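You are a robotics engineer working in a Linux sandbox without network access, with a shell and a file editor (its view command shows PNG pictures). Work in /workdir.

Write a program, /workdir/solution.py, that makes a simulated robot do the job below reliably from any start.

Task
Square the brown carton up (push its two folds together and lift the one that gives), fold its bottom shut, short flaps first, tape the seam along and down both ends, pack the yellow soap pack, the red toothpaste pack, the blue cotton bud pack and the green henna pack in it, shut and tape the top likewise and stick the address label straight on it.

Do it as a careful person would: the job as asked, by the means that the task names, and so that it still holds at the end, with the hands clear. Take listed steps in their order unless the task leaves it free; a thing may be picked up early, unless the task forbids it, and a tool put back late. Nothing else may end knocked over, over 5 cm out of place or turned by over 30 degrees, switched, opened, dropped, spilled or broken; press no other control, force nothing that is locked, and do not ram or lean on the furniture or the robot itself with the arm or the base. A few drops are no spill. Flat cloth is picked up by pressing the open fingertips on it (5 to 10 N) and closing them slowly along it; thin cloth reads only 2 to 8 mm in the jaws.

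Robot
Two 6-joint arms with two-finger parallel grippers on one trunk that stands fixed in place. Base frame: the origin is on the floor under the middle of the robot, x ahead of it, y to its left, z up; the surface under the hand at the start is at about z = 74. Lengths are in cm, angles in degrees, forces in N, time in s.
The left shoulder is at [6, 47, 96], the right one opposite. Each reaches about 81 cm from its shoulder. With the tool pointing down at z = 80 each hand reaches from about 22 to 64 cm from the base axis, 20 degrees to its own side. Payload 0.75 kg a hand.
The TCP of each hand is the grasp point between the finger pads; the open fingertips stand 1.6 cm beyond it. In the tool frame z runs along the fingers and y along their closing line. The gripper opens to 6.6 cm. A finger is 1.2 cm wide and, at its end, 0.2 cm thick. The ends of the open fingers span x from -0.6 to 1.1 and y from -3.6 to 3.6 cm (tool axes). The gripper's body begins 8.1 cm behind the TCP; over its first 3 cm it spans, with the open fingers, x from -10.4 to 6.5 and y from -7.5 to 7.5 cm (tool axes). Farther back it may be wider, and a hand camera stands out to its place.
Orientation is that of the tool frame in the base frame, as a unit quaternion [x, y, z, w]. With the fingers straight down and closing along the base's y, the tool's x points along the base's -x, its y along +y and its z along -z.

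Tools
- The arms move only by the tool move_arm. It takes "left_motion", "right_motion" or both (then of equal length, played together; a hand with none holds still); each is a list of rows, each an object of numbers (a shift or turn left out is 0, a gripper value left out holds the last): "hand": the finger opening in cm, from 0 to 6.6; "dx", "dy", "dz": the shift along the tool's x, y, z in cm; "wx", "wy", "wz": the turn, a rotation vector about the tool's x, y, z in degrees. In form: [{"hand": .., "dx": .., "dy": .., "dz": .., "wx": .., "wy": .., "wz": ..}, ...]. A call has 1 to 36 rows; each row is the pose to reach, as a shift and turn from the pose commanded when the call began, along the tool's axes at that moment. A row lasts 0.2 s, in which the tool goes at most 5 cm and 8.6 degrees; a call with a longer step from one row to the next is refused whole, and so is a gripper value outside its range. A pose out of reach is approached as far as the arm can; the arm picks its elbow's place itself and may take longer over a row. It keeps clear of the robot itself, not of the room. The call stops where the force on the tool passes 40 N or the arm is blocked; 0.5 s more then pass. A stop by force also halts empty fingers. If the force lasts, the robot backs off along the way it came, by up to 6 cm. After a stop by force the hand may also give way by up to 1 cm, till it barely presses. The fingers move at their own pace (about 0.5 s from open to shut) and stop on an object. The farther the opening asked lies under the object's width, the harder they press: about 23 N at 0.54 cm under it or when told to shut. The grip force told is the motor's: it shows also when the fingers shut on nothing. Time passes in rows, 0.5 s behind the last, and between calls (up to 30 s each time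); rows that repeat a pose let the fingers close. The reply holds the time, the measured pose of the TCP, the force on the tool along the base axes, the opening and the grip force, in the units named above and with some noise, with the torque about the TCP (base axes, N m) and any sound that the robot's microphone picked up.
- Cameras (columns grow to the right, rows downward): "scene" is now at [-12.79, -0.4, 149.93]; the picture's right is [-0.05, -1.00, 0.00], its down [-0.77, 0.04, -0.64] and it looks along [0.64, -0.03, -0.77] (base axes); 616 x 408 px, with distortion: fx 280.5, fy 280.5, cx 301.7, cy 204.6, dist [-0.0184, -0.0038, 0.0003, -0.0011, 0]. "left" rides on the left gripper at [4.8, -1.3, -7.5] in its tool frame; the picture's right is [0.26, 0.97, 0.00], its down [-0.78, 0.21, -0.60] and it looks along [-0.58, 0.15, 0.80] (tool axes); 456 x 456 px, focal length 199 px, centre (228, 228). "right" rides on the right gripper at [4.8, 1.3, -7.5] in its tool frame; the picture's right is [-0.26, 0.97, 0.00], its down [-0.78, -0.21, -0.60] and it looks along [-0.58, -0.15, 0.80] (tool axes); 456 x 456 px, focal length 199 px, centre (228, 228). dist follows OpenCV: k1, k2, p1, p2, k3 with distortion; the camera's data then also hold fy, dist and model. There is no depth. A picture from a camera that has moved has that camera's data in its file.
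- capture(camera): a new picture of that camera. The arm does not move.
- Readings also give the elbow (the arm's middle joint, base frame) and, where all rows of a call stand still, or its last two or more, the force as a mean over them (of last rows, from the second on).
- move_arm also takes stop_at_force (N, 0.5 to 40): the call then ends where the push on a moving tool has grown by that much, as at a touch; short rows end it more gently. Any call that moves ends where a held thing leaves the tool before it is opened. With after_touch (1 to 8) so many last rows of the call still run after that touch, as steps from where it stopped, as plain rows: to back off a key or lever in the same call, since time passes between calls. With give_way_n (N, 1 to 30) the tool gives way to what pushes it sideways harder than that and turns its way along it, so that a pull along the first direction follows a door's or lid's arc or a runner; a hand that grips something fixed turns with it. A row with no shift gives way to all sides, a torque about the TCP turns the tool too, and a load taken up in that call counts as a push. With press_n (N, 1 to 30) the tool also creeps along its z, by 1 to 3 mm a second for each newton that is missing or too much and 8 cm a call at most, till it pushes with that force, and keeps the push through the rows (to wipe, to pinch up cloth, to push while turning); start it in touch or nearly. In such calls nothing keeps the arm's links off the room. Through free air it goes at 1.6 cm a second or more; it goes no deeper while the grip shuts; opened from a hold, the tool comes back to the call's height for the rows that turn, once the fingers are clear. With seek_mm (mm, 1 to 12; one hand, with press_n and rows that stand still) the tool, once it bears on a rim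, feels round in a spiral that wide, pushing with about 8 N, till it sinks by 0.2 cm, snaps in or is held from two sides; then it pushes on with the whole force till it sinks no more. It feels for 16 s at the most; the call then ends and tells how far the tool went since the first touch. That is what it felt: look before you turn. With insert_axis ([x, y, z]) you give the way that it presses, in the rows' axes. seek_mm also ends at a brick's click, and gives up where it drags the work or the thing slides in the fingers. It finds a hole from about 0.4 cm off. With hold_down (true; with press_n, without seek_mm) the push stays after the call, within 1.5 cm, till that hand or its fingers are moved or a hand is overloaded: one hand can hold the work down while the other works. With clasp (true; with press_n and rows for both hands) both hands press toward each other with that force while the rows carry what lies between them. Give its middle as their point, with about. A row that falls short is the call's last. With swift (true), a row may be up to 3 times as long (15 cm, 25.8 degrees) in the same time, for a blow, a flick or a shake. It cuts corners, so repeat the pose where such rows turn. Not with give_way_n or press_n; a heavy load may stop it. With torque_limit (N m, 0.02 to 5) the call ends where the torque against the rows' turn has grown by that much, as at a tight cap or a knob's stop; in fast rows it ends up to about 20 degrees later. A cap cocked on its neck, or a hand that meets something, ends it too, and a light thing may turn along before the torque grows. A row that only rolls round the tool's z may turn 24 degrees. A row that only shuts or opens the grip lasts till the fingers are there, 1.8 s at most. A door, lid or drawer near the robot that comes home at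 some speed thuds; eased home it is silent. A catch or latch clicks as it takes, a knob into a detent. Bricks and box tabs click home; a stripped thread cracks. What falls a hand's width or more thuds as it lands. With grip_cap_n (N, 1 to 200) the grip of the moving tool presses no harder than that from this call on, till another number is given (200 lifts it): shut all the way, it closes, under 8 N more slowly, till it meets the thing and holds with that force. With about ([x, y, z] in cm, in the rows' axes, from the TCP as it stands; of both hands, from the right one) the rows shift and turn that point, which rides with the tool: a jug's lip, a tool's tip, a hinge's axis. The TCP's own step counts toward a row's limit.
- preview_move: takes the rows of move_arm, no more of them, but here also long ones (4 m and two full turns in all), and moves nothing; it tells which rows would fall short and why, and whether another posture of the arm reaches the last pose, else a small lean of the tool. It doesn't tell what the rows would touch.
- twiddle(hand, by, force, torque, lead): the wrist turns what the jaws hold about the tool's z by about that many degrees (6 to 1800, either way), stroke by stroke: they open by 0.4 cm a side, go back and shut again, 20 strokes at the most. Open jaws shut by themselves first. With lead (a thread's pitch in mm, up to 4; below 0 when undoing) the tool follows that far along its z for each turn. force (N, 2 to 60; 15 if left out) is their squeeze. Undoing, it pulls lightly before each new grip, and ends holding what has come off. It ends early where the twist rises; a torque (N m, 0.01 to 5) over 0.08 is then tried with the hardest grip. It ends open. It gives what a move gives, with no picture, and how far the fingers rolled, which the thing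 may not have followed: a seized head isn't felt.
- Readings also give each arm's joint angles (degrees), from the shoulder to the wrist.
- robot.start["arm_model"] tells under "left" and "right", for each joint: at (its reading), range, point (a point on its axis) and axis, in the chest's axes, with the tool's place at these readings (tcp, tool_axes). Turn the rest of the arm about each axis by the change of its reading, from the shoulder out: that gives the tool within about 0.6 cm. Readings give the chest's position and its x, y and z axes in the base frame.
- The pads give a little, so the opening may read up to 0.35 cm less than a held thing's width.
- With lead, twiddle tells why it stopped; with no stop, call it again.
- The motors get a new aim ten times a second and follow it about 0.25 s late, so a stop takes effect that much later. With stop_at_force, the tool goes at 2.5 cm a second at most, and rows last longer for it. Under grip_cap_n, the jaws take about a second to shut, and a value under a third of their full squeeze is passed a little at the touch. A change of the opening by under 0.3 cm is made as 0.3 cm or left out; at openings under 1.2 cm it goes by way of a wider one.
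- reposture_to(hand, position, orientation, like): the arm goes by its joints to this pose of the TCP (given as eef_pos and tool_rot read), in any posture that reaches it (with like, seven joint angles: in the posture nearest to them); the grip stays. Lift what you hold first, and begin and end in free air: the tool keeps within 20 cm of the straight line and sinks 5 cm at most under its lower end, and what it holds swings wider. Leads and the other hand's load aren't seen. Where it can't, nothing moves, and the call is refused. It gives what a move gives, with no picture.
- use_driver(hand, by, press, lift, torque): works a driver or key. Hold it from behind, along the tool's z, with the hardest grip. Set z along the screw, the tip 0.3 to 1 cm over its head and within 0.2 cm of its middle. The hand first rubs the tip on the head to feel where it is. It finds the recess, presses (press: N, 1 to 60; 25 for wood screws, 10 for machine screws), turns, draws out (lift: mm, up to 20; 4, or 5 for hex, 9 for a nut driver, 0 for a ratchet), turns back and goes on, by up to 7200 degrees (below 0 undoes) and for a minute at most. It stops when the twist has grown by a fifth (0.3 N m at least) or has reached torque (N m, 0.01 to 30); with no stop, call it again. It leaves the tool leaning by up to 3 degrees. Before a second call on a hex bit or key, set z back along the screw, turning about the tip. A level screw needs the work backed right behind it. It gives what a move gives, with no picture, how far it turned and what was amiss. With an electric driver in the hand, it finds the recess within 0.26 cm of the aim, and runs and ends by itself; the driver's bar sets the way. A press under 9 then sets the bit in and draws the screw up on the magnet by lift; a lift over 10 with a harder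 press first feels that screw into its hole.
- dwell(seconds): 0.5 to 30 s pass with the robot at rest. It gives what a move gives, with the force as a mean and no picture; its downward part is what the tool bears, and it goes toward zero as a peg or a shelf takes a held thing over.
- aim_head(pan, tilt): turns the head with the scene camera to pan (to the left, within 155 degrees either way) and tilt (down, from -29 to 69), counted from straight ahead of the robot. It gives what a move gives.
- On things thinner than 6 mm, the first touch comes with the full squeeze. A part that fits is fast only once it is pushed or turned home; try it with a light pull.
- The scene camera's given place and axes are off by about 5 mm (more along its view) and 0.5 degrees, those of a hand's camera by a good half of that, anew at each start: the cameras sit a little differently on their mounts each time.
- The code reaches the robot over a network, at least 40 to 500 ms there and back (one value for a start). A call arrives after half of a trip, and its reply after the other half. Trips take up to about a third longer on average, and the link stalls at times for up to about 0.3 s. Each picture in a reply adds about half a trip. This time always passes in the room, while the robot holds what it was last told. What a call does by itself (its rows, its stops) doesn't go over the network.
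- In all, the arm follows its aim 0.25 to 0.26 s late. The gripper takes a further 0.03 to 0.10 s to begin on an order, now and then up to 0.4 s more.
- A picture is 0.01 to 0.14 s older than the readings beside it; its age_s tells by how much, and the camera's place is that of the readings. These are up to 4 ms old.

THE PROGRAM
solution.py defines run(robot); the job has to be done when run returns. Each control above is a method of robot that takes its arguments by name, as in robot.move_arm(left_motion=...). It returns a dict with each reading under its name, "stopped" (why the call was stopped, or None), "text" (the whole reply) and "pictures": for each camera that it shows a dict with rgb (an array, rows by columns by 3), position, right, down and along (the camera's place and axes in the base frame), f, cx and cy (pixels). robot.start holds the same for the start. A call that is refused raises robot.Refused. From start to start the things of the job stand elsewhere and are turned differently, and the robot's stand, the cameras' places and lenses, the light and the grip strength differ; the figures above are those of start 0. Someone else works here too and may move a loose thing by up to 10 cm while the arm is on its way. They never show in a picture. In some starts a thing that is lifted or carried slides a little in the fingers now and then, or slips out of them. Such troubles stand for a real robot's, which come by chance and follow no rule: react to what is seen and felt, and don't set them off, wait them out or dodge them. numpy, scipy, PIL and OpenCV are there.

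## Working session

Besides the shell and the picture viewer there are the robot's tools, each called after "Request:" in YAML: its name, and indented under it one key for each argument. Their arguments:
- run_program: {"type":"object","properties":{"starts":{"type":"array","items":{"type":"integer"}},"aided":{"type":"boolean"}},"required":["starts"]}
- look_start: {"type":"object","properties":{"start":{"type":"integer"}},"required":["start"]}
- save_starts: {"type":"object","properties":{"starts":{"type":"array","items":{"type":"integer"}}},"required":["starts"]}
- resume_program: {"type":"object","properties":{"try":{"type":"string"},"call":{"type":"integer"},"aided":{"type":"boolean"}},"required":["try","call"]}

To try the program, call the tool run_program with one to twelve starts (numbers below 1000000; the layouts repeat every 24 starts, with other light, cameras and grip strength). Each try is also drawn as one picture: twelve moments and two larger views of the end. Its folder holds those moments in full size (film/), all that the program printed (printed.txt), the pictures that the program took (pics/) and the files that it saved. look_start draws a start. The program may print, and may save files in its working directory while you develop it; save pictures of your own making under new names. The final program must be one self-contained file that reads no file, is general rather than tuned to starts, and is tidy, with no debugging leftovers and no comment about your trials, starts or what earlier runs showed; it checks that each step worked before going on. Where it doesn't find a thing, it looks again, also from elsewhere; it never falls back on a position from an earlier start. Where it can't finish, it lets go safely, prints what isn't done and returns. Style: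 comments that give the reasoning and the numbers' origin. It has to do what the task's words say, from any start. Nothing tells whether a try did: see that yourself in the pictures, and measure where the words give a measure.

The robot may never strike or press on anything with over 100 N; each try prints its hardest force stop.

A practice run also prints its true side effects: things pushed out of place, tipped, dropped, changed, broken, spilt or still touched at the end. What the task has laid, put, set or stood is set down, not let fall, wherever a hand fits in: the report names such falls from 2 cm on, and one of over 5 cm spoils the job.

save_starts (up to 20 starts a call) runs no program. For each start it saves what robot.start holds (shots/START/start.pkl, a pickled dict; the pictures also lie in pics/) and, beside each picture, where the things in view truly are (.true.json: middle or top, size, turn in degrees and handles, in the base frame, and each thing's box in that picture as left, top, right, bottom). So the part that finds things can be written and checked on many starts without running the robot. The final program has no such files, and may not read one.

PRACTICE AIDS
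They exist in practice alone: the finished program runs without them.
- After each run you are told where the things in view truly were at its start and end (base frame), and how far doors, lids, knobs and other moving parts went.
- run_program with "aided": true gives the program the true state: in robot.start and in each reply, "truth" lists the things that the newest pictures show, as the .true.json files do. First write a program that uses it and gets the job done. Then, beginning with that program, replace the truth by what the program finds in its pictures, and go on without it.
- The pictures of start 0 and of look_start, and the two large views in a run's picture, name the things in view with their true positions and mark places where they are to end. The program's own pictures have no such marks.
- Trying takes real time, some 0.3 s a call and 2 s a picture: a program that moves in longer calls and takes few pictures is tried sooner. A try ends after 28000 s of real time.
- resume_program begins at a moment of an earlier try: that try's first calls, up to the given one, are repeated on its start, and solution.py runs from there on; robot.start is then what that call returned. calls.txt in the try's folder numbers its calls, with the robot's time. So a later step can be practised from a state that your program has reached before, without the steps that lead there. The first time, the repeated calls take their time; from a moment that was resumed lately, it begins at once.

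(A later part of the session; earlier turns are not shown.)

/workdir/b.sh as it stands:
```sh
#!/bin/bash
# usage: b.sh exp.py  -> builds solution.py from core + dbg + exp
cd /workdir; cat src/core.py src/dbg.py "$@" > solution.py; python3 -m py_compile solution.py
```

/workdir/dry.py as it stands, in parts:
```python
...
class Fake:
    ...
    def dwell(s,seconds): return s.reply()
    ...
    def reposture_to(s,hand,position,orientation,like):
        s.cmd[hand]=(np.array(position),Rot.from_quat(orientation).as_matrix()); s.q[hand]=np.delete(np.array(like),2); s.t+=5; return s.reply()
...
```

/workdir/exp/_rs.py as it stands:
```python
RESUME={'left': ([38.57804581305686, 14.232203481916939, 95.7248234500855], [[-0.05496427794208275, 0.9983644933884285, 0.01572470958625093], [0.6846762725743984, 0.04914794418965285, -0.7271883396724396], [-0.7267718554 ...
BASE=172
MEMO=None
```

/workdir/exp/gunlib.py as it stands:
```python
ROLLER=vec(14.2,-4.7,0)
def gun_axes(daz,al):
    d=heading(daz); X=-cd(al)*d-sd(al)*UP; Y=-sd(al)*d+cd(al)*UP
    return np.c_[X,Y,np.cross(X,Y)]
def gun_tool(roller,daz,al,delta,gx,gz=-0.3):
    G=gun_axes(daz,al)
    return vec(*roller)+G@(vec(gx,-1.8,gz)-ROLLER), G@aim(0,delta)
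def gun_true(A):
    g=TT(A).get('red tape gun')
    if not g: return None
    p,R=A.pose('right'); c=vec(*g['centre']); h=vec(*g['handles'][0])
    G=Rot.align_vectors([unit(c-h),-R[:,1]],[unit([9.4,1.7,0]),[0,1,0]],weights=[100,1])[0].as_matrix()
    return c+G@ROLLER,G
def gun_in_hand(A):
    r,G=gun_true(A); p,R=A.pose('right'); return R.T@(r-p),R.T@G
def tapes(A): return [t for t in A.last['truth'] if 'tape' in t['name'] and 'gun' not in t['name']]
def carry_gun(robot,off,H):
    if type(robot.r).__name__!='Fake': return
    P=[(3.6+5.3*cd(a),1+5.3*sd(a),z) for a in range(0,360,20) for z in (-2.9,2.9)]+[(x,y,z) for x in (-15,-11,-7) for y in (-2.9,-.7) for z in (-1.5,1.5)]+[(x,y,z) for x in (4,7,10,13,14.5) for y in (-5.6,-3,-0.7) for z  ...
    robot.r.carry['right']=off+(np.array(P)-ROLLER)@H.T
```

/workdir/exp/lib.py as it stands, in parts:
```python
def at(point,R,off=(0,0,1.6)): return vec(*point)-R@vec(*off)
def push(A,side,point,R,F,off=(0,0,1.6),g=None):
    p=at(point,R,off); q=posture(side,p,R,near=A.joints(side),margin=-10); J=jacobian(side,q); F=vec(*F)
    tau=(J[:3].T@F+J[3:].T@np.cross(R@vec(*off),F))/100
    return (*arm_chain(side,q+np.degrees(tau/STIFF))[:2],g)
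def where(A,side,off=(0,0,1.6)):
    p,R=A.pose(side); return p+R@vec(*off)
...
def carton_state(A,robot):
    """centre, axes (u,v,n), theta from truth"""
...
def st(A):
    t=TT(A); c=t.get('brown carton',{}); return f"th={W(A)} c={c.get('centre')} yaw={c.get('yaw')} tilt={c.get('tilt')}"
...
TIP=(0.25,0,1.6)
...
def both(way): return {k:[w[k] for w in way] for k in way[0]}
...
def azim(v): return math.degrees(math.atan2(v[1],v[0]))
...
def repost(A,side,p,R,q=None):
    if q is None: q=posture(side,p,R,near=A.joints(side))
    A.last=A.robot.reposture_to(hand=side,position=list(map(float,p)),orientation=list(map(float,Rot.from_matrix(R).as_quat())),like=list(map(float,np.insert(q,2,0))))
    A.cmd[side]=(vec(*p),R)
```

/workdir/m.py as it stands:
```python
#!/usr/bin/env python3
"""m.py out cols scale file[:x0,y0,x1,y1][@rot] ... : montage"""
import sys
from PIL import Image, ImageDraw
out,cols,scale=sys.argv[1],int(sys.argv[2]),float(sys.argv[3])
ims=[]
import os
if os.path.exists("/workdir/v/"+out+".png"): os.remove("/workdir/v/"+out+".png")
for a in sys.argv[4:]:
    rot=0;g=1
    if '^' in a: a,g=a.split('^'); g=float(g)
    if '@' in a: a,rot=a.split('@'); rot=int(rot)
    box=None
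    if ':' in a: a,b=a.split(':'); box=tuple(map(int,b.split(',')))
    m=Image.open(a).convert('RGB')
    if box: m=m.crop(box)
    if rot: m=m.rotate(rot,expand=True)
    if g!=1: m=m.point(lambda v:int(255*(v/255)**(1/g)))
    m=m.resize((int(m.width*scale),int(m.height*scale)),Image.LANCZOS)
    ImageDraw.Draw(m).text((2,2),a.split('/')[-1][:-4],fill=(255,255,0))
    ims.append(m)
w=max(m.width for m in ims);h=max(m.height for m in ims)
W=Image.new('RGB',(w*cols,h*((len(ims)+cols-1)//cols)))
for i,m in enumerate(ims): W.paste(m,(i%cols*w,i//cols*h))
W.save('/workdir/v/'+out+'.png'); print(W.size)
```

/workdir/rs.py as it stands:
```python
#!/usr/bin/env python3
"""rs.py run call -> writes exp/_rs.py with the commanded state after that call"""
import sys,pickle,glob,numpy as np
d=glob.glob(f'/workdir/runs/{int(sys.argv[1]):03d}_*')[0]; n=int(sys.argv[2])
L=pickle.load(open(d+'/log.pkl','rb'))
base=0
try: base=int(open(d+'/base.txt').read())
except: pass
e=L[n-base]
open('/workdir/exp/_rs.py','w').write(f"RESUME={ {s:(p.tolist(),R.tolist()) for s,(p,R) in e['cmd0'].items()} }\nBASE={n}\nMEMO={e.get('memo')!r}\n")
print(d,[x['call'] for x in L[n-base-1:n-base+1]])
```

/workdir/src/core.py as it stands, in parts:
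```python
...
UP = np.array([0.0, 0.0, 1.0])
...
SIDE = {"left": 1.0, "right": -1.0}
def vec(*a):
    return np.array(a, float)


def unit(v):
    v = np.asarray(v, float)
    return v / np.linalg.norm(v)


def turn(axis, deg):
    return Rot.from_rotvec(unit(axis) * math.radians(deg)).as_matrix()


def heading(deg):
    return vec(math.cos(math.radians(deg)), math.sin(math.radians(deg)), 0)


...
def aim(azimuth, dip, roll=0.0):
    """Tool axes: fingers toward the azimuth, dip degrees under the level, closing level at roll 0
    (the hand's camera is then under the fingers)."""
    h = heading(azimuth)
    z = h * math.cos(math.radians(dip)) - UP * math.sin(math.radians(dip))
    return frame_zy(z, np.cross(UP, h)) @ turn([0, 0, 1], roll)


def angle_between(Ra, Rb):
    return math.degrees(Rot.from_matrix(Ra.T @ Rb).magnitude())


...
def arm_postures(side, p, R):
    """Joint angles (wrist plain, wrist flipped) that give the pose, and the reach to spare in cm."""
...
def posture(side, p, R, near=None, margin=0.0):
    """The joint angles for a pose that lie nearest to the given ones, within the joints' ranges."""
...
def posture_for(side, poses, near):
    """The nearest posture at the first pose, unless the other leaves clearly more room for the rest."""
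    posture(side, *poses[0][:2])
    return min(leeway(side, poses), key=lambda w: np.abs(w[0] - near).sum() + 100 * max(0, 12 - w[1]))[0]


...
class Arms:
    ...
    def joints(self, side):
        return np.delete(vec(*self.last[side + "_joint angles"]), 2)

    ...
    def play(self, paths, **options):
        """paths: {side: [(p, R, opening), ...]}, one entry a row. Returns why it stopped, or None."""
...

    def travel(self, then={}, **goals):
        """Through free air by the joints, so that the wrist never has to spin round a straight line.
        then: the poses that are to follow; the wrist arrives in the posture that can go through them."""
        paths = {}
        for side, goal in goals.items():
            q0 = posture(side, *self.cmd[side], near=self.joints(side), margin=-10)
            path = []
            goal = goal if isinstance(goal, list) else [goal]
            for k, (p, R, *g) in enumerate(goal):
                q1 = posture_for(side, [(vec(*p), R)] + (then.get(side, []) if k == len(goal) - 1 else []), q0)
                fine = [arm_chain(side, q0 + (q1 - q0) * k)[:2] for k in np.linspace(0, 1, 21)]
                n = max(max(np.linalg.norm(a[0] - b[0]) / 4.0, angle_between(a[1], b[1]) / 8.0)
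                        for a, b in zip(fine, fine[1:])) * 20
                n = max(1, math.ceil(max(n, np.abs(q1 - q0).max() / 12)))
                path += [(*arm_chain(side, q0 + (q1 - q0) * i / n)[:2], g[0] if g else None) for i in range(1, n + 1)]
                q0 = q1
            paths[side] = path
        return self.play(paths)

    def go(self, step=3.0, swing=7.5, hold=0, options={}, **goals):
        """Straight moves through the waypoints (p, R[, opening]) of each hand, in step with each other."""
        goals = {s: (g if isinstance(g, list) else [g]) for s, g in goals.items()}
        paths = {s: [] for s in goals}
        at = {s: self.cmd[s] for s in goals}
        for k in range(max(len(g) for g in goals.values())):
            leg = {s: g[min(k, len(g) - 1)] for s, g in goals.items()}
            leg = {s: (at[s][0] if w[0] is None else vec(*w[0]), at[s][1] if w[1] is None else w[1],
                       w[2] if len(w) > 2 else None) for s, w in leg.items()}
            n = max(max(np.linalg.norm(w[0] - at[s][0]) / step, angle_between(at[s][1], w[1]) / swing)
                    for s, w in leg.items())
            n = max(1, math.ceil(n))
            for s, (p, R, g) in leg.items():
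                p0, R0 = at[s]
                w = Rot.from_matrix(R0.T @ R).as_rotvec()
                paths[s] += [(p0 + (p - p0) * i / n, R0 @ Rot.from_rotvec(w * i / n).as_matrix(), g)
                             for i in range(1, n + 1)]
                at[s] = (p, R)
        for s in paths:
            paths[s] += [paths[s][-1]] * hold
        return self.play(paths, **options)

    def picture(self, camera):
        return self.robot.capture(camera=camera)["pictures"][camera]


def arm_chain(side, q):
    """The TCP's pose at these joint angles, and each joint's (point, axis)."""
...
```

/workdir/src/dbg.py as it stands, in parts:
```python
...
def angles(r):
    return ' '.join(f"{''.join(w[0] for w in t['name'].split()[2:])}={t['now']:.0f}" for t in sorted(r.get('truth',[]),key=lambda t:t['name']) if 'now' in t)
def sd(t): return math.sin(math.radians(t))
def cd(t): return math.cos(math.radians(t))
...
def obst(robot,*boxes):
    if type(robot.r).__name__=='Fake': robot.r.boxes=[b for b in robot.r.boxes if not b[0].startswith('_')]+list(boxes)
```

Request:
resume_program:
  try: "runs/044_start2"
  call: 172
  aided: true

```text
start 2: the program crashed; ended at 308 s after 3 calls; force stops 0; side effects: pk label is still touched; picture: runs/045_start2/film.png
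truly, at the start (base frame, cm): brown carton middle [42.7, 1.5, 74.2], turned -90.0 degrees; yellow soap pack middle [35.3, 21.8, 76.4], turned 0.0 degrees; brown carton inside top [38.5, 1.5, 81.8], turned -90.0 degrees; red toothpaste pack middle [37.6, 30.8, 76.4], turned 0.0 degrees; blue cotton bud pack middle [52.8, 30.8, 76.6], turned 0.0 degrees; green henna pack middle [50.3, 21.8, 76.5], turned 0.0 degrees; address label middle [47.3, -48.0, 82.3], turned -90.0 degrees; beige parts board middle [43.8, 25.8, 74.4], turned -90.0 degrees; brown carton back bottom flap middle [34.1, -13.5, 75.1], turned to 0.0 degrees (shut 90.0, open 0.0); brown carton back wall middle [42.7, -13.5, 75.1], turned to 178.0 degrees (shut 90.0, open 0.0); brown carton front bottom flap middle [34.1, 1.5, 74.2], turned to 0.0 degrees (shut 90.0, open 0.0); brown carton left bottom flap middle [34.5, 5.0, 74.8], turned to 0.0 degrees (shut 90.0, open 0.0); brown carton left wall middle [42.7, 5.0, 74.8], turned to 2.0 degrees (shut 90.0, open 0.0); brown carton back top flap middle [51.4, -13.5, 75.1], turned to 0.0 degrees (shut 90.0, open 0.0); brown carton front top flap middle [51.4, 1.5, 74.2], turned to 0.0 degrees (shut 90.0, open 0.0); brown carton left top flap middle [51.0, 5.0, 74.8], turned to 0.0 degrees (shut 90.0, open 0.0)
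truly, at the end (base frame, cm): brown carton middle [33.3, -12.1, 86.4], turned -23.0 degrees; yellow soap pack middle [35.4, 22.1, 76.4], turned 0.0 degrees; brown carton inside top [36.3, -5.0, 90.6], turned -23.0 degrees; red toothpaste pack middle [37.6, 30.8, 76.4], turned 0.0 degrees; blue cotton bud pack middle [52.8, 30.8, 76.6], turned 0.0 degrees; green henna pack middle [50.3, 21.8, 76.5], turned 0.0 degrees; address label middle [43.6, -46.9, 92.1], turned -91.0 degrees; brown carton back wall middle [39.9, 1.8, 86.4], turned to 92.5 degrees (shut 90.0, open 0.0); brown carton back bottom flap middle [38.4, -1.7, 91.2], turned to 90.5 degrees (shut 90.0, open 0.0); brown carton left bottom flap middle [29.7, -2.3, 89.9], turned to 104.0 degrees (shut 90.0, open 0.0); label feeder middle [49.9, -48.0, 78.5], turned -90.0 degrees; brown carton left wall middle [26.3, -0.7, 86.4], turned to 87.5 degrees (shut 90.0, open 0.0); brown carton back top flap middle [39.9, 1.8, 77.8], turned to 0.8 degrees (shut 90.0, open 0.0); black parts board middle [43.8, -41.0, 74.4], turned -90.0 degrees; red tape gun middle [43.2, -34.5, 77.7], turned 2.0 degrees; brown carton front bottom flap middle [34.8, -8.6, 91.2], turned to 90.5 degrees (shut 90.0, open 0.0)
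truly, parts that move: brown carton back bottom flap turns from 90 (shut) to 0 (open) degrees: 0 at the start, 0 to 90.5 on the way, 90.5 at the end; brown carton back wall turns from 90 (shut) to 0 (open) degrees: 178 at the start, 92.5 to 178 on the way, 92.5 at the end; brown carton front bottom flap turns from 90 (shut) to 0 (open) degrees: 0 at the start, 0 to 90.5 on the way, 90.5 at the end; brown carton left bottom flap turns from 90 (shut) to 0 (open) degrees: 0 at the start, 0 to 104 on the way, 104 at the end; brown carton left wall turns from 90 (shut) to 0 (open) degrees: 2 at the start, 2 to 87.5 on the way, 87.5 at the end; brown carton back top flap turns from 90 (shut) to 0 (open) degrees: 0 at the start, 0 to 0.8 on the way, 0.8 at the end; brown carton front top flap turns from 90 (shut) to 0 (open) degrees: 0 at the start, 0 to 0 on the way, 0 at the end; brown carton left top flap turns from 90 (shut) to 0 (open) degrees: 0 at the start, 0 to 0 on the way, 0 at the end
carton [36.6 -5.1 86.4] u [0.92, -0.39, 0.0] v [0.0, -0.0, -1.0] 87.5 res 0.1 bbf=90 btf=1 bw=92 fbf=90 lbf=104 lw=88
Traceback (most recent call last):
  File "solution.py", line 254, in run
    try: exp(A,L)
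         ~~~^^^^^
  File "solution.py", line 466, in exp
    repost(A,'right',vec(32,-25,106),R,arm_postures('right',vec(32,-25,106),R)[0][0]); A.go(right=(at(P+9*UP+u,R),R)); print(A.joints('right'))
    ~~~~~~^^^^^^^^^^^^^^^^^^^^^^^^^^^^^^^^^^^^^^^^^^^^^^^^^^^^^^^^^^^^^^^^^^^^^^^^^^^
  File "solution.py", line 436, in repost
    A.last=A.robot.reposture_to(hand=side,position=list(map(float,p)),orientation=list(map(float,Rot.from_matrix(R).as_quat())),like=list(map(float,np.insert(q,2,0))))
           ~~~~~~~~~~~~~~~~~~~~^^^^^^^^^^^^^^^^^^^^^^^^^^^^^^^^^^^^^^^^^^^^^^^^^^^^^^^^^^^^^^^^^^^^^^^^^^^^^^^^^^^^^^^^^^^^^^^^^^^^^^^^^^^^^^^^^^^^^^^^^^^^^^^^^^^^^^^^
  File "solution.py", line 242, in g
    r=f(**k)
Refused: it found no way there; nothing moved
```

```bash
cd /workdir; python3 m.py t 3 1.2 $(for f in $(ls runs/045_start2/pics/*right.png | tail -3); do echo $f:60,20,400,320; done) $(for f in $(ls runs/045_start2/pics/*scene.png | tail -3); do echo $f:150,100,490,400; done)
```

```text
(1224, 360)ls: cannot access 'runs/045_start2/pics/*right.png': No such file or directory
```

View /workdir/v/t.png

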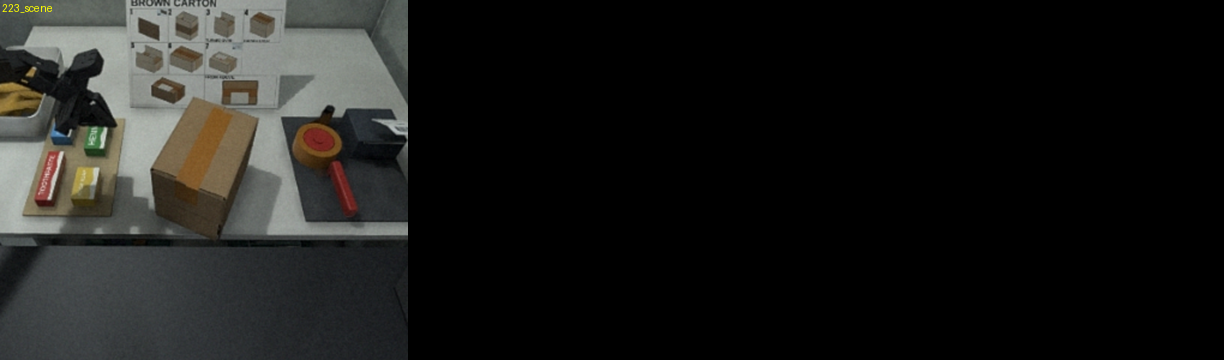

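```bash
cd /workdir; python3 - <<'EOF'
s=open('exp/e27.py').read()
s=s.replace("repost(A,'right',vec(32,-25,106),R,arm_postures('right',vec(32,-25,106),R)[0][0]); A.go(right=(at(P+9*UP+u,R),R))","A.go(step=2,right=[(vec(42,-35,99),None),(vec(38,-22,102),R),(at(P+9*UP+u,R),R)])")
open('exp/e27.py','w').write(s)
EOF
./b.sh exp/_rs.py exp/lib.py exp/gunlib.py exp/e27.py; python3 dry.py 44 172 -v 2>&1| grep  '^   \[\|Error\|Reach\|^\[' | head -5
```

```text
   [1] n=2 r sp45 m15(j3) pit31 jmp8 
   [2] n=23 r sp11 m8(j5) pit30 jmp12 
[ 81.5  32.5  81.8 108.9 -97.1  27.3]
   [3] n=6 r sp11 m8(j5) pit95 jmp1 
   [4] n=3 r sp12 m10(j5) pit95 jmp1 
```

Request:
resume_program:
  try: "runs/044_start2"
  call: 172
  aided: true

```text
start 2: the program ran to its end; ended at 338 s after 24 calls; force stops 0; side effects: none; picture: runs/046_start2/film.png
truly, at the start (base frame, cm): brown carton middle [42.7, 1.5, 74.2], turned -90.0 degrees; yellow soap pack middle [35.3, 21.8, 76.4], turned 0.0 degrees; brown carton inside top [38.5, 1.5, 81.8], turned -90.0 degrees; red toothpaste pack middle [37.6, 30.8, 76.4], turned 0.0 degrees; blue cotton bud pack middle [52.8, 30.8, 76.6], turned 0.0 degrees; green henna pack middle [50.3, 21.8, 76.5], turned 0.0 degrees; address label middle [47.3, -48.0, 82.3], turned -90.0 degrees; beige parts board middle [43.8, 25.8, 74.4], turned -90.0 degrees; brown carton back bottom flap middle [34.1, -13.5, 75.1], turned to 0.0 degrees (shut 90.0, open 0.0); brown carton back wall middle [42.7, -13.5, 75.1], turned to 178.0 degrees (shut 90.0, open 0.0); brown carton front bottom flap middle [34.1, 1.5, 74.2], turned to 0.0 degrees (shut 90.0, open 0.0); brown carton left bottom flap middle [34.5, 5.0, 74.8], turned to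 0.0 degrees (shut 90.0, open 0.0); brown carton left wall middle [42.7, 5.0, 74.8], turned to 2.0 degrees (shut 90.0, open 0.0); brown carton back top flap middle [51.4, -13.5, 75.1], turned to 0.0 degrees (shut 90.0, open 0.0); brown carton front top flap middle [51.4, 1.5, 74.2], turned to 0.0 degrees (shut 90.0, open 0.0); brown carton left top flap middle [51.0, 5.0, 74.8], turned to 0.0 degrees (shut 90.0, open 0.0)
truly, at the end (base frame, cm): brown carton middle [33.4, -12.5, 86.4], turned -18.0 degrees; yellow soap pack middle [35.4, 22.1, 76.4], turned 0.0 degrees; brown carton inside top [35.7, -5.1, 90.6], turned -18.0 degrees; red toothpaste pack middle [37.6, 30.8, 76.4], turned 0.0 degrees; blue cotton bud pack middle [52.8, 30.8, 76.6], turned 0.0 degrees; green henna pack middle [50.3, 21.8, 76.5], turned 0.0 degrees; address label middle [35.6, -9.3, 91.4], turned -109.0 degrees; brown carton front bottom flap middle [34.5, -8.8, 91.2], turned to 90.6 degrees (shut 90.0, open 0.0); brown carton back bottom flap middle [37.5, -1.7, 91.2], turned to 90.3 degrees (shut 90.0, open 0.0); brown carton left bottom flap middle [28.9, -3.1, 89.9], turned to 103.9 degrees (shut 90.0, open 0.0); brown carton back wall middle [38.7, 2.0, 86.4], turned to 92.5 degrees (shut 90.0, open 0.0); brown carton left wall middle [25.4, -1.8, 86.4], turned to 87.5 degrees (shut 90.0, open 0.0); brown carton front top flap middle [33.4, -12.4, 77.8], turned to 1.3 degrees (shut 90.0, open 0.0); brown carton back top flap middle [38.6, 1.9, 77.8], turned to 1.2 degrees (shut 90.0, open 0.0); brown carton left top flap middle [25.4, -1.8, 78.2], turned to -0.0 degrees (shut 90.0, open 0.0); red tape gun middle [43.2, -34.5, 77.7], turned 2.0 degrees
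truly, parts that move: brown carton back bottom flap turns from 90 (shut) to 0 (open) degrees: 0 at the start, 0 to 90.5 on the way, 90.3 at the end; brown carton back wall turns from 90 (shut) to 0 (open) degrees: 178 at the start, 92.5 to 178 on the way, 92.5 at the end; brown carton front bottom flap turns from 90 (shut) to 0 (open) degrees: 0 at the start, 0 to 90.6 on the way, 90.6 at the end; brown carton left bottom flap turns from 90 (shut) to 0 (open) degrees: 0 at the start, 0 to 104 on the way, 103.9 at the end; brown carton left wall turns from 90 (shut) to 0 (open) degrees: 2 at the start, 2 to 87.5 on the way, 87.5 at the end; brown carton back top flap turns from 90 (shut) to 0 (open) degrees: 0 at the start, -0.3 to 1.2 on the way, 1.2 at the end; brown carton front top flap turns from 90 (shut) to 0 (open) degrees: 0 at the start, 0 to 10 on the way, 1.3 at the end; brown carton left top flap turns from 90 (shut) to 0 (open) degrees: 0 at the start, 0 to 0 on the way, -0 at the end
carton [36.6 -5.1 86.4] u [0.92, -0.39, 0.0] v [0.0, -0.0, -1.0] 87.5 res 0.1 bbf=90 btf=1 bw=92 fbf=90 lbf=104 lw=88
[ 81.4  32.6  83.  109.  -96.4  27.7]
above   [ 1.1 -3.9  6. ] -114.0 31 [3.4 8.6] tip [-2.9 -3.7  8.3] [33.3, -12.1, 86.4]
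5   [ 1.  -3.9  2.5] -114.0 30 [-0.1  5.1] tip [-3.  -3.7  4.7] [33.3, -12.1, 86.4]
3.5   [ 1.1 -3.9  1.8] -114.0 21 [-0.1  3.7] tip [-3.3 -3.7  3.3] [33.3, -12.1, 86.4]
2   [ 1. -4.  1.] -114.0 12 [-0.1  2.1] tip [-3.6 -3.7  1.7] [33.3, -12.1, 86.4]
0.7   [ 0.9 -3.9  0.6] -114.0 5 [-0.1  1.3] tip [-3.8 -3.7  0.9] [33.3, -12.0, 86.4]
press   [ 0.9 -3.9  0.5] -114.0 5 [-0.2  1.2] tip [-3.7 -3.7  0.9] [33.4, -12.0, 86.4]
open   [ 0.9 -3.9  0.6] -114.0 5 [-0.2  1.3] tip [-3.6 -3.7  1.3] [33.3, -12.0, 86.4]
-1   [ 1.  -4.   0.6] -114.0 5 [-0.2  1.3] tip [-3.7 -3.8  1.3] [33.3, -12.1, 86.4]
-2   [ 1.  -4.   0.6] -114.0 5 [-0.2  1.4] tip [-3.7 -3.9  1.3] [33.3, -12.1, 86.4]
-4   [ 0.9 -4.1 -0. ] -114.0 5 [-0.2  0.3] tip [-5.6 -3.8  1.3] [33.3, -12.1, 86.4]
lift   [ 0.7 -4.2 -0.1] -109.0 1 [-0.2 -0. ] tip [ -5.1 -15.6   3. ] [33.4, -12.5, 86.4]
```

```bash
cd /workdir; python3 m.py t 3 1.2 $(for f in $(ls runs/046_start2/pics/*right.png | tail -3); do echo $f:60,20,400,320; done) $(for f in $(ls runs/046_start2/pics/*scene.png | tail -3); do echo $f:150,100,490,400; done)
```

```text
(1224, 720)
```

View /workdir/v/t.png

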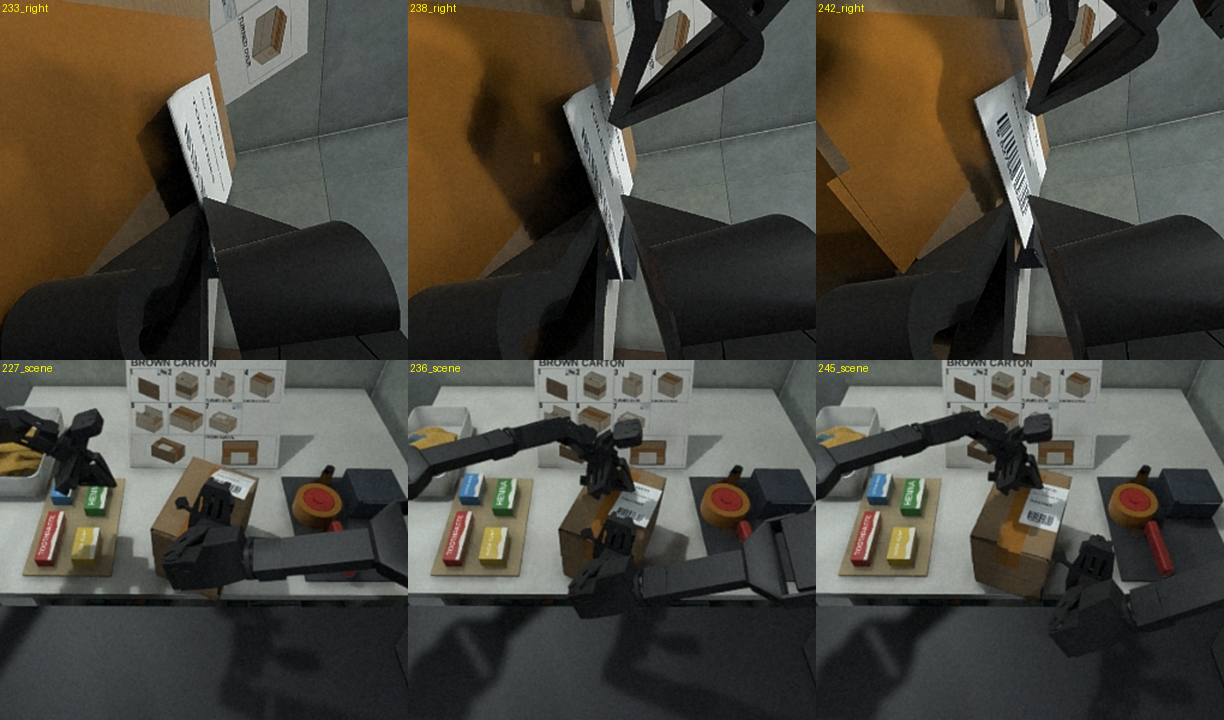

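```bash
cd /workdir
cat >> exp/lib.py <<'EOF'
def body(A,robot):
    c,M,th=carton_state(A,robot); u=M[:,0]*vec(1,1,0); u=unit(u if u[0]>0 else -u); return c,u,np.cross(UP,u)
def flip(A,robot,c0,u0,c1,s1,way=1,F=10):
    s0=azim(u0)
    def hands(c,s,k,F,gap=0):
        u=heading(s); n=np.cross(UP,u)
        RR=turn(n,way*180*(k-1))@aim(s+90,28*(2*k-1)); RL=aim(s-80,30)
        return dict(left=push(A,'left',c+(7.85+gap+0.4)*n,RL,-F*n,TIP,0),right=push(A,'right',c-(7.85+gap+0.4)*n,RR,F*n,TIP,6.6))
    path=[]
    for k in np.linspace(0,1,13):
        a=180*k; c=c0+(c1-c0)*k; c[2]=74+max(12.3*cd(a),-5.15*cd(a))+11.35*sd(a)+3
        path.append(hands(c,s0+(s1-s0)*k,k,F))
    g=hands(c0,s0,0,0,2.5)
    A.travel(then=both(path),**{k:[(p+6*UP,R,o)] for k,(p,R,o) in g.items()})
    A.go(**g)
    A.go(step=1,**hands(c0,s0,0,F)); print(st(A))
    A.go(step=2,swing=7,**both(path)); print(st(A),where(A,'left',TIP),where(A,'right',TIP))
    A.go(step=0.7,**hands(c1,s1,1,F)); print(st(A))
    A.go(step=1,**hands(c1,s1,1,0,3)); print(st(A))
    n=heading(s1+90)
    A.go(**{k:(A.cmd[k][0]+14*UP+SIDE[k]*2*n,None) for k in SIDE})
def spread(A,robot,c,u,long,most):
    n=np.cross(UP,u); O={'left':n,'right':-n} if long else {'left':-u,'right':u}
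    half,rim=(7.5,4.8) if long else (11,4.42)
    def hands(phi,r,gap,F=0):
        o={}
        for k,out in O.items():
            t=UP*cd(phi)+out*sd(phi); N=out*cd(phi)-UP*sd(phi); P=c+half*out+rim*UP+r*t-gap*N
            R=aim(azim(-out),68 if long else 80,90*SIDE[k]*(1 if long else -1))
            o[k]=push(A,k,P,R,F*N,TIP,0)
        return o
    path=[hands(*w) for w in ((0,5,3),(0,5,1.5),(30,5,0.8),(60,5,0.3),(most,5,0,2))]
    A.travel(then=both(path),**hands(0,11,3))
    for w in path: A.go(step=1,**w); print(angles(A.last),st(A))
    A.go(step=1,**both([hands(most-30,6,0.3),hands(most-40,10,1),hands(20,14,1)])); print(angles(A.last),st(A))
EOF
cat > exp/e28.py <<'EOF'
def exp(A,robot):
    c,u,n=body(A,robot); c1=vec(37,0,79.15)
    A.go(right=(A.cmd['right'][0]+6*UP,None))
    flip(A,robot,c,u,c1,-20,WAY)
    if type(robot.r).__name__=='Fake': c,u=c1,heading(-20)
    else: c,u,n=body(A,robot)
    obst(robot,('_carton',c+3.7*UP,(11.35,7.85,8.7),turn(UP,-20)))
    spread(A,robot,c,u,True,100)
    spread(A,robot,c,u,False,100)
    A.picture('scene'); A.last=robot.dwell(seconds=0.5); A.last=robot.dwell(seconds=0.5)
WAY=1
EOF
python3 rs.py 43 140; for w in 1 -1; do sed -i "s/^WAY=.*/WAY=$w/" exp/e28.py; ./b.sh exp/_rs.py exp/lib.py exp/gunlib.py exp/e28.py; python3 dry.py 43 140 -v 2>&1| grep  '^   \[\|Error\|Reach' | head -$((w==1?8:30)); done
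```

```text
/workdir/runs/043_start2 ['move_arm', 'move_arm']
   [1] n=2 r!! sp41 m21(j3) pit17 jmp28 
   [2] n=10 l sp14 m40(j2) pit52 jmp7  | r sp36 m25(j3) pit2 jmp8 
   [3] n=2 l sp15 m33(j2) pit58 jmp5  | r sp37 m11(j6) pit38 jmp10 
   [4] n=8 l sp14 m33(j2) pit56 jmp1  | r sp34 m11(j6) pit41 jmp1 
   [5] n=36 l sp14 m34(j2) pit56 jmp2  | r sp31 m15(j6) pit36 jmp8 
   [6] n=2 l sp18 m32(j2) pit56 jmp2  | r sp29 m44(j2) pit42 jmp8 
   [7] n=5 l sp18 m28(j2) pit55 jmp1 packs=1.3 | r sp29 m38(j2) pit43 jmp1 
   [8] n=8 l sp18 m28(j2) pit56 jmp1 packs=-0.5 | r sp29 m38(j2) pit47 jmp1 
   [1] n=2 r!! sp41 m21(j3) pit17 jmp28 
   [2] n=36 l sp14 m40(j2) pit52 jmp7  | r sp37 m24(j3) pit18 jmp6 
   [3] n=4 l sp14 m40(j2) pit60 jmp0  | r sp36 m34(j3) pit32 jmp6 
   [4] n=2 l sp15 m33(j2) pit58 jmp5  | r sp37 m33(j3) pit38 jmp10 
   [5] n=8 l sp14 m33(j2) pit56 jmp1  | r sp34 m33(j4) pit41 jmp1 
   [6] n=36 l sp14 m34(j2) pit56 jmp2  | r sp30 m9(j4) pit36 jmp9 
   [7] n=2 l sp18 m32(j2) pit56 jmp2  | r sp29 m9(j6) pit42 jmp7 
   [8] n=5 l sp18 m28(j2) pit55 jmp1 packs=1.3 | r sp29 m6(j6) pit43 jmp1 
   [9] n=8 l sp18 m28(j2) pit56 jmp1 packs=-0.5 | r!! sp29 m4(j6) pit47 jmp1 
   [10] n=5 l sp18 m32(j2) pit58 jmp4  | r sp33 m7(j6) pit31 jmp10 
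   [11] n=31 l sp7 m16(j4) pit2 jmp7  | r sp13 m37(j6) pit33 jmp8  HANDS 2.3
   [12] n=6 l sp8 m16(j4) pit64 jmp2 _carton=-0.6 | r sp13 m48(j2) pit44 jmp2 _carton=-0.6 HANDS 2.4
   [13] n=2 l sp10 m17(j4) pit64 jmp1 _carton=-0.6 | r sp15 m49(j2) pit43 jmp2 _carton=-0.6 HANDS 3.9
   [14] n=4 l sp10 m18(j4) pit63 jmp1 _carton=-0.0 | r sp17 m52(j2) pit40 jmp2 _carton=-0.0
   [15] n=4 l sp11 m18(j4) pit61 jmp1 _carton=2.0 | r sp20 m56(j6) pit35 jmp2 _carton=2.0
   [16] n=4 l sp13 m20(j4) pit56 jmp1  | r sp22 m52(j6) pit28 jmp2 
   [17] n=18 l sp9 m17(j4) pit57 jmp2  | r sp17 m52(j6) pit30 jmp2 
   [18] n=36 l sp9 m20(j4) pit2 jmp4  | r!! sp0 m9(j3) pit59 jmp7  HANDS 0.2
   [19] n=2 l sp9 m38(j6) pit69 jmp4  | r!! sp0 m9(j3) pit112 jmp0  HANDS 2.6
   [20] n=6 l sp10 m37(j6) pit63 jmp2 _carton=-0.6 | r!! sp0 m4(j2) pit106 jmp4 _carton=-0.9 HANDS 3.6
   [21] n=2 l sp12 m35(j6) pit62 jmp2 _carton=-0.6 | r!! sp0 m4(j2) pit106 jmp1 _carton=-1.1
   [22] n=4 l sp13 m32(j6) pit60 jmp2 _carton=-0.5 | r!! sp0 m3(j2) pit106 jmp2 _carton=-1.1
   [23] n=4 l sp15 m28(j6) pit55 jmp1 _carton=1.2 | r!! sp0 m2(j2) pit104 jmp2 _carton=-0.3
   [24] n=4 l sp17 m26(j6) pit49 jmp2 _carton=1.6 | r!! sp0 m-2(j2) pit101 jmp3 _carton=0.6
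   [25] n=18 l sp12 m24(j6) pit51 jmp2  | r!! sp0 m0(j2) pit101 jmp5 _carton=1.0
```

```bash
cd /workdir; python3 - <<'EOF'
s=open('exp/lib.py').read()
s=s.replace("RL=aim(s-80,30)\n","RL=aim(s-90,38); c=c+1.0*turn(n,way*180*(k-1))@UP\n")
s=s.replace("R=aim(azim(-out),68 if long else 80,90*SIDE[k]*(1 if long else -1))","R=aim(azim(-out),68,90*SIDE[k]) if long else aim(azim(u)-SIDE[k]*90+(20 if k=='left' else 0),70)")
open('exp/lib.py','w').write(s)
s=open('exp/e28.py').read()
s=s.replace("A.go(right=(A.cmd['right'][0]+6*UP,None))","A.go(right=(vec(42,-30,92),aim(20,60,180)))").replace("WAY=-1","WAY=1")
open('exp/e28.py','w').write(s)
EOF
./b.sh exp/_rs.py exp/lib.py exp/gunlib.py exp/e28.py; python3 dry.py 43 140 -v 2>&1| grep  '^   \[\|Error\|Reach' | cut -c1-120
```

```text
   [1] n=4 r!! sp28 m8(j6) pit10 jmp57 
   [2] n=9 l sp11 m35(j2) pit53 jmp8  | r sp29 m10(j6) pit1 jmp7 
   [3] n=3 l sp11 m30(j2) pit64 jmp3  | r sp37 m9(j6) pit38 jmp6 
   [4] n=8 l sp11 m29(j2) pit62 jmp1  | r sp34 m9(j6) pit43 jmp1 
   [5] n=36 l sp10 m30(j2) pit61 jmp2  | r sp31 m13(j6) pit38 jmp8 
   [6] n=2 l sp15 m32(j2) pit60 jmp1  | r sp30 m46(j2) pit41 jmp8 
   [7] n=5 l sp14 m28(j2) pit58 jmp1  | r sp29 m40(j2) pit42 jmp1 
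   [8] n=8 l sp15 m29(j2) pit58 jmp1  | r sp30 m40(j2) pit46 jmp1 
   [9] n=5 l sp14 m33(j2) pit62 jmp4  | r sp33 m40(j3) pit30 jmp11 
   [10] n=31 l sp7 m16(j4) pit1 jmp7  | r sp13 m43(j3) pit1 jmp8  HANDS 2.3
   [11] n=6 l sp8 m16(j4) pit64 jmp2 _carton=-0.6 | r sp13 m48(j2) pit44 jmp2 _carton=-0.6 HANDS 2.4
   [12] n=2 l sp10 m17(j4) pit64 jmp1 _carton=-0.6 | r sp15 m49(j2) pit43 jmp2 _carton=-0.6 HANDS 3.9
   [13] n=4 l sp10 m18(j4) pit63 jmp1 _carton=-0.0 | r sp17 m52(j2) pit40 jmp2 _carton=-0.0
   [14] n=4 l sp11 m18(j4) pit61 jmp1 _carton=2.0 | r sp20 m56(j6) pit35 jmp2 _carton=2.0
   [15] n=4 l sp13 m20(j4) pit56 jmp1  | r sp22 m52(j6) pit28 jmp2 
   [16] n=18 l sp9 m17(j4) pit57 jmp2  | r sp17 m52(j6) pit30 jmp2 
   [17] n=27 l sp9 m23(j4) pit2 jmp6  | r sp5 m35(j2) pit55 jmp7  HANDS 0.2
   [18] n=6 l sp13 m48(j2) pit49 jmp2 _carton=-1.1 | r sp6 m33(j2) pit58 jmp2 _carton=-1.1
   [19] n=2 l sp15 m49(j2) pit47 jmp2 _carton=-1.1 | r sp6 m31(j2) pit59 jmp1 _carton=-1.1
   [20] n=4 l sp17 m51(j2) pit44 jmp2 _carton=-1.1 | r sp5 m27(j2) pit60 jmp2 _carton=-1.2
   [21] n=4 l sp19 m54(j2) pit39 jmp1 _carton=0.7 | r sp4 m23(j2) pit62 jmp1 _carton=0.4
   [22] n=5 l sp21 m51(j2) pit32 jmp1 _carton=-0.5 | r sp4 m20(j2) pit58 jmp1 _carton=-0.7
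   [23] n=18 l sp16 m53(j2) pit33 jmp2 _carton=0.3 | r sp1 m17(j2) pit60 jmp4 _carton=0.2
```

```bash
cd /workdir; python3 - <<'EOF'
s=open('src/core.py').read()
i=s.index("    def travel("); j=s.index("    def go(")
s=s[:i]+'''    def travel(self, then={}, **goals):
        """Through free air by the joints, so that the wrist never has to spin round a straight line.
        then: the poses that are to follow; the wrist arrives in the posture that can go through them."""
        ways = {}
        for side, goal in goals.items():
            q0 = posture(side, *self.cmd[side], near=self.joints(side), margin=-10)
            way = []
            goal = goal if isinstance(goal, list) else [goal]
            for k, (p, R, *g) in enumerate(goal):
                q1 = posture_for(side, [(vec(*p), R)] + (then.get(side, []) if k == len(goal) - 1 else []), q0)
                fine = [arm_chain(side, q0 + (q1 - q0) * k)[:2] for k in np.linspace(0, 1, 21)]
                n = max(max(np.linalg.norm(a[0] - b[0]) / 4.0, angle_between(a[1], b[1]) / 8.0)
                        for a, b in zip(fine, fine[1:])) * 20
                n = max(1, math.ceil(max(n, np.abs(q1 - q0).max() / 12)))
                way += [(q0 + (q1 - q0) * i / n, g[0] if g else None) for i in range(1, n + 1)]
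                q0 = q1
            ways[side] = way
        rows = lambda side, way: [(*arm_chain(side, q)[:2], g) for q, g in way]
        straight = lambda step: abs(step[0][4]) < 14
        if not any(straight(step) for way in ways.values() for step in way):
            return self.play({side: rows(side, way) for side, way in ways.items()})
        # Rows can't lead through a straight wrist, where two of its axes fall together.
        for side, way in ways.items():
            while way:
                n = next((i for i, step in enumerate(way) if straight(step)), len(way))
                why = self.play({side: rows(side, way[:n])}) if n else None
                if why:
                    return why
                if n < len(way):
                    n = next((i for i in range(n, len(way)) if not straight(way[i]) or i > n + 5), len(way) - 1)
                    self.repost(side, way[n][0])
                way = way[n + 1:]
        return None

    def repost(self, side, q):
        p, R, _ = arm_chain(side, q)
        self.last = self.robot.reposture_to(hand=side, position=p.tolist(), like=np.insert(q, 2, 0).tolist(),
                                            orientation=Rot.from_matrix(R).as_quat().tolist())
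        self.cmd[side] = (p, R)

'''+s[j:]
open('src/core.py','w').write(s)
s=open('exp/lib.py').read()
s=s.replace("R=aim(azim(-out),68,90*SIDE[k]) if long else aim(azim(u)-SIDE[k]*90+(20 if k=='left' else 0),70)","R=aim(azim(u)-SIDE[k]*90,68,90); P=P+(0 if long else 2.5*SIDE[k]*n)")
open('exp/lib.py','w').write(s)
s=open('exp/e28.py').read()
s=s.replace("A.go(right=(vec(42,-30,92),aim(20,60,180)))","A.go(right=(vec(33,-36,88),None))")
open('exp/e28.py','w').write(s)
EOF
./b.sh exp/_rs.py exp/lib.py exp/gunlib.py exp/e28.py; python3 dry.py 43 140 -v 2>&1| grep  '^   \[\|Error\|Reach' | cut -c1-120
```

```text
   [1] n=1 r sp45 m16(j3) pit27 jmp17 
   [2] n=4 l sp11 m35(j2) pit53 jmp8 
   [3] n=2 r sp44 m17(j3) pit18 jmp9 
   [4] n=4 r sp36 m25(j6) pit20 jmp9 
   [5] n=3 l sp11 m30(j2) pit64 jmp3  | r sp37 m9(j6) pit38 jmp6 
   [6] n=8 l sp11 m29(j2) pit62 jmp1  | r sp34 m9(j6) pit43 jmp1 
   [7] n=36 l sp10 m30(j2) pit61 jmp2  | r sp31 m13(j6) pit38 jmp8 
   [8] n=2 l sp15 m32(j2) pit60 jmp1  | r sp30 m46(j2) pit41 jmp8 
   [9] n=5 l sp14 m28(j2) pit58 jmp1  | r sp29 m40(j2) pit42 jmp1 
   [10] n=8 l sp15 m29(j2) pit58 jmp1  | r sp30 m40(j2) pit46 jmp1 
   [11] n=5 l sp14 m33(j2) pit62 jmp4  | r sp33 m40(j3) pit30 jmp11 
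   [12] n=12 l sp11 m43(j2) pit15 jmp7 
   [13] n=12 l sp7 m16(j4) pit22 jmp7 
   [14] n=2 r sp30 m44(j3) pit18 jmp6 
   [15] n=6 r sp12 m51(j2) pit24 jmp6  HANDS 2.4
   [16] n=7 l sp8 m16(j4) pit64 jmp1 _carton=-0.6 | r sp13 m48(j2) pit45 jmp1 _carton=-0.6 HANDS 2.4
   [17] n=2 l sp10 m17(j4) pit64 jmp1 _carton=-0.6 | r sp15 m49(j2) pit43 jmp2 _carton=-0.6 HANDS 3.9
   [18] n=4 l sp10 m18(j4) pit63 jmp1 _carton=-0.0 | r sp17 m51(j2) pit40 jmp2 _carton=-0.0
   [19] n=4 l sp11 m18(j4) pit61 jmp1 _carton=2.0 | r sp20 m55(j2) pit35 jmp2 _carton=2.0
   [20] n=4 l sp13 m20(j4) pit56 jmp1  | r sp22 m53(j2) pit29 jmp2 
   [21] n=18 l sp9 m17(j4) pit57 jmp2  | r sp17 m54(j2) pit30 jmp2 
   [22] n=4 l sp10 m16(j4) pit64 jmp4  | r sp8 m42(j2) pit56 jmp7 
   [23] n=7 l sp14 m16(j4) pit54 jmp1 _carton=-1.0 | r sp8 m39(j2) pit51 jmp1 _carton=-1.0
   [24] n=2 l sp16 m18(j4) pit53 jmp2 _carton=-1.0 | r sp9 m37(j2) pit52 jmp1 _carton=-1.0
   [25] n=4 l sp17 m18(j4) pit49 jmp2 _carton=-1.1 | r sp8 m34(j2) pit53 jmp1 _carton=-1.1
   [26] n=4 l sp20 m19(j4) pit44 jmp2 _carton=0.1 | r sp7 m30(j2) pit55 jmp1 _carton=0.1
   [27] n=5 l sp22 m21(j4) pit38 jmp1 _carton=-0.9 | r sp7 m26(j2) pit51 jmp1 _carton=-1.0
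   [28] n=18 l sp17 m15(j4) pit39 jmp2 _carton=-0.0 | r sp4 m26(j2) pit52 jmp2 _carton=-0.2
```

Request:
resume_program:
  try: "runs/043_start2"
  call: 140
  aided: true

```text
start 2: the program ran to its end; ended at 334 s after 36 calls; force stops 0; side effects: parcel right is still touched; picture: runs/047_start2/film.png
truly, at the start (base frame, cm): brown carton middle [42.7, 1.5, 74.2], turned -90.0 degrees; yellow soap pack middle [35.3, 21.8, 76.4], turned 0.0 degrees; brown carton inside top [38.5, 1.5, 81.8], turned -90.0 degrees; red toothpaste pack middle [37.6, 30.8, 76.4], turned 0.0 degrees; blue cotton bud pack middle [52.8, 30.8, 76.6], turned 0.0 degrees; green henna pack middle [50.3, 21.8, 76.5], turned 0.0 degrees; address label middle [47.3, -48.0, 82.3], turned -90.0 degrees; beige parts board middle [43.8, 25.8, 74.4], turned -90.0 degrees; brown carton back bottom flap middle [34.1, -13.5, 75.1], turned to 0.0 degrees (shut 90.0, open 0.0); brown carton back wall middle [42.7, -13.5, 75.1], turned to 178.0 degrees (shut 90.0, open 0.0); brown carton front bottom flap middle [34.1, 1.5, 74.2], turned to 0.0 degrees (shut 90.0, open 0.0); brown carton left bottom flap middle [34.5, 5.0, 74.8], turned to 0.0 degrees (shut 90.0, open 0.0); brown carton left wall middle [42.7, 5.0, 74.8], turned to 2.0 degrees (shut 90.0, open 0.0); brown carton back top flap middle [51.4, -13.5, 75.1], turned to 0.0 degrees (shut 90.0, open 0.0); brown carton front top flap middle [51.4, 1.5, 74.2], turned to 0.0 degrees (shut 90.0, open 0.0); brown carton left top flap middle [51.0, 5.0, 74.8], turned to 0.0 degrees (shut 90.0, open 0.0)
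truly, at the end (base frame, cm): brown carton middle [32.3, -2.2, 79.0], turned -168.0 degrees; brown carton inside top [30.7, 5.3, 74.8], turned -168.0 degrees; red toothpaste pack middle [37.6, 30.8, 76.4], turned 0.0 degrees; blue cotton bud pack middle [52.8, 30.8, 76.6], turned 0.0 degrees; green henna pack middle [50.3, 21.8, 76.5], turned 0.0 degrees; address label middle [47.3, -48.0, 82.3], turned -90.0 degrees; brown carton right top flap middle [19.1, 2.8, 87.2], turned to -6.0 degrees (shut 90.0, open 0.0); brown carton back top flap middle [27.8, 15.7, 86.0], turned to -55.0 degrees (shut 90.0, open 0.0); brown carton right wall middle [19.5, 2.9, 79.0], turned to 87.5 degrees (shut 90.0, open 0.0); brown carton front top flap middle [33.0, -5.0, 86.3], turned to -48.7 degrees (shut 90.0, open 0.0); brown carton back wall middle [28.5, 12.7, 79.0], turned to 92.5 degrees (shut 90.0, open 0.0); brown carton left top flap middle [41.6, 7.7, 87.2], turned to -4.8 degrees (shut 90.0, open 0.0); brown carton back bottom flap middle [29.3, 8.9, 74.2], turned to 90.2 degrees (shut 90.0, open 0.0); brown carton left wall middle [41.3, 7.6, 79.0], turned to 87.5 degrees (shut 90.0, open 0.0); brown carton front bottom flap middle [31.5, 1.5, 74.2], turned to 90.4 degrees (shut 90.0, open 0.0); brown carton left bottom flap middle [37.7, 6.7, 75.2], turned to 99.9 degrees (shut 90.0, open 0.0)
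truly, parts that move: brown carton back bottom flap turns from 90 (shut) to 0 (open) degrees: 0 at the start, 0 to 90.5 on the way, 90.2 at the end; brown carton back wall turns from 90 (shut) to 0 (open) degrees: 178 at the start, 92.5 to 178 on the way, 92.5 at the end; brown carton front bottom flap turns from 90 (shut) to 0 (open) degrees: 0 at the start, 0 to 90.5 on the way, 90.4 at the end; brown carton left bottom flap turns from 90 (shut) to 0 (open) degrees: 0 at the start, 0 to 104 on the way, 99.9 at the end; brown carton left wall turns from 90 (shut) to 0 (open) degrees: 2 at the start, 2 to 87.5 on the way, 87.5 at the end; brown carton back top flap turns from 90 (shut) to 0 (open) degrees: 0 at the start, -108.1 to 1.1 on the way, -55 at the end; brown carton front top flap turns from 90 (shut) to 0 (open) degrees: 0 at the start, -96.9 to 1.5 on the way, -48.7 at the end; brown carton left top flap turns from 90 (shut) to 0 (open) degrees: 0 at the start, -16.1 to 0 on the way, -4.8 at the end
carton [36.6 -5.1 86.4] u [0.92, -0.39, 0.0] v [0.0, -0.0, -1.0] 87.5 res 0.1 bbf=90 btf=1 bw=92 fbf=90 lbf=104 lw=88
th=87.5 c=[33.1, -12.6, 86.4] yaw=-24.0 tilt=90
th=87.5 c=[33.5, -7.7, 82.2] yaw=159.0 tilt=87 [39.4  7.1 83.9] [33.1 -7.9 82.4]
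th=87.5 c=[33.4, -7.7, 79.2] yaw=160.0 tilt=87
th=87.5 c=[33.5, -7.9, 79.0] yaw=162.0 tilt=90
carton [35.6 -0.5 79. ] u [-0.95, 0.31, -0.0] v [-0.0, 0.0, 1.0] 87.5 res 0.1 bbf=90 btf=1 bw=92 fbf=90 ftf=-1 ltf=0 lw=88 rtf=1
bbf=90 btf=-1 bw=92 fbf=90 ftf=-1 ltf=0 lw=88 rtf=1 rw=88 th=87.5 c=[33.5, -7.9, 79.1] yaw=162.0 tilt=90
bbf=90 btf=-12 bw=92 fbf=90 ftf=-11 ltf=0 lw=88 rtf=1 rw=88 th=87.5 c=[33.5, -7.9, 79.0] yaw=162.0 tilt=90
bbf=90 btf=-33 bw=92 fbf=90 ftf=-32 ltf=0 lw=88 rtf=1 rw=88 th=87.5 c=[32.9, -7.8, 79.0] yaw=161.0 tilt=90
bbf=90 btf=-46 bw=92 fbf=90 ftf=-50 ltf=0 lw=88 rtf=1 rw=88 th=87.5 c=[32.8, -7.8, 79.0] yaw=161.0 tilt=90
bbf=90 btf=-108 bw=92 fbf=90 ftf=-97 lbf=100 ltf=0 rtf=1 rw=88 th=87.5 c=[32.8, -7.8, 79.0] yaw=161.0 tilt=90
bbf=90 btf=-55 bw=92 ftf=-49 lbf=100 ltf=0 lw=88 rtf=1 rw=88 th=87.5 c=[33.3, -6.1, 79.0] yaw=161.0 tilt=90
bbf=90 btf=-55 bw=92 ftf=-49 lbf=100 ltf=0 lw=88 rtf=1 rw=88 th=87.5 c=[33.3, -6.1, 79.0] yaw=161.0 tilt=90
bbf=90 btf=-55 bw=92 ftf=-49 lbf=100 ltf=-1 lw=88 rtf=-0 rw=88 th=87.5 c=[33.4, -6.3, 79.0] yaw=161.0 tilt=90
bbf=90 btf=-55 bw=92 ftf=-49 lbf=100 ltf=-16 lw=88 rtf=-18 rw=88 th=87.5 c=[33.6, -5.9, 79.0] yaw=164.0 tilt=90
bbf=90 btf=-55 bw=92 fbf=90 ftf=-49 lbf=100 ltf=-5 lw=88 rtf=-6 rw=88 th=87.5 c=[33.1, -3.2, 79.1] yaw=-174.0 tilt=90
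bbf=90 btf=-57 bw=92 fbf=90 ftf=-49 lbf=100 ltf=-5 lw=88 rtf=-6 rw=88 th=87.5 c=[32.9, -2.5, 79.0] yaw=-170.0 tilt=90
bbf=90 btf=-55 bw=92 fbf=90 ftf=-49 lbf=100 ltf=-5 lw=88 rtf=-6 rw=88 th=87.5 c=[32.3, -2.2, 79.0] yaw=-168.0 tilt=90
```

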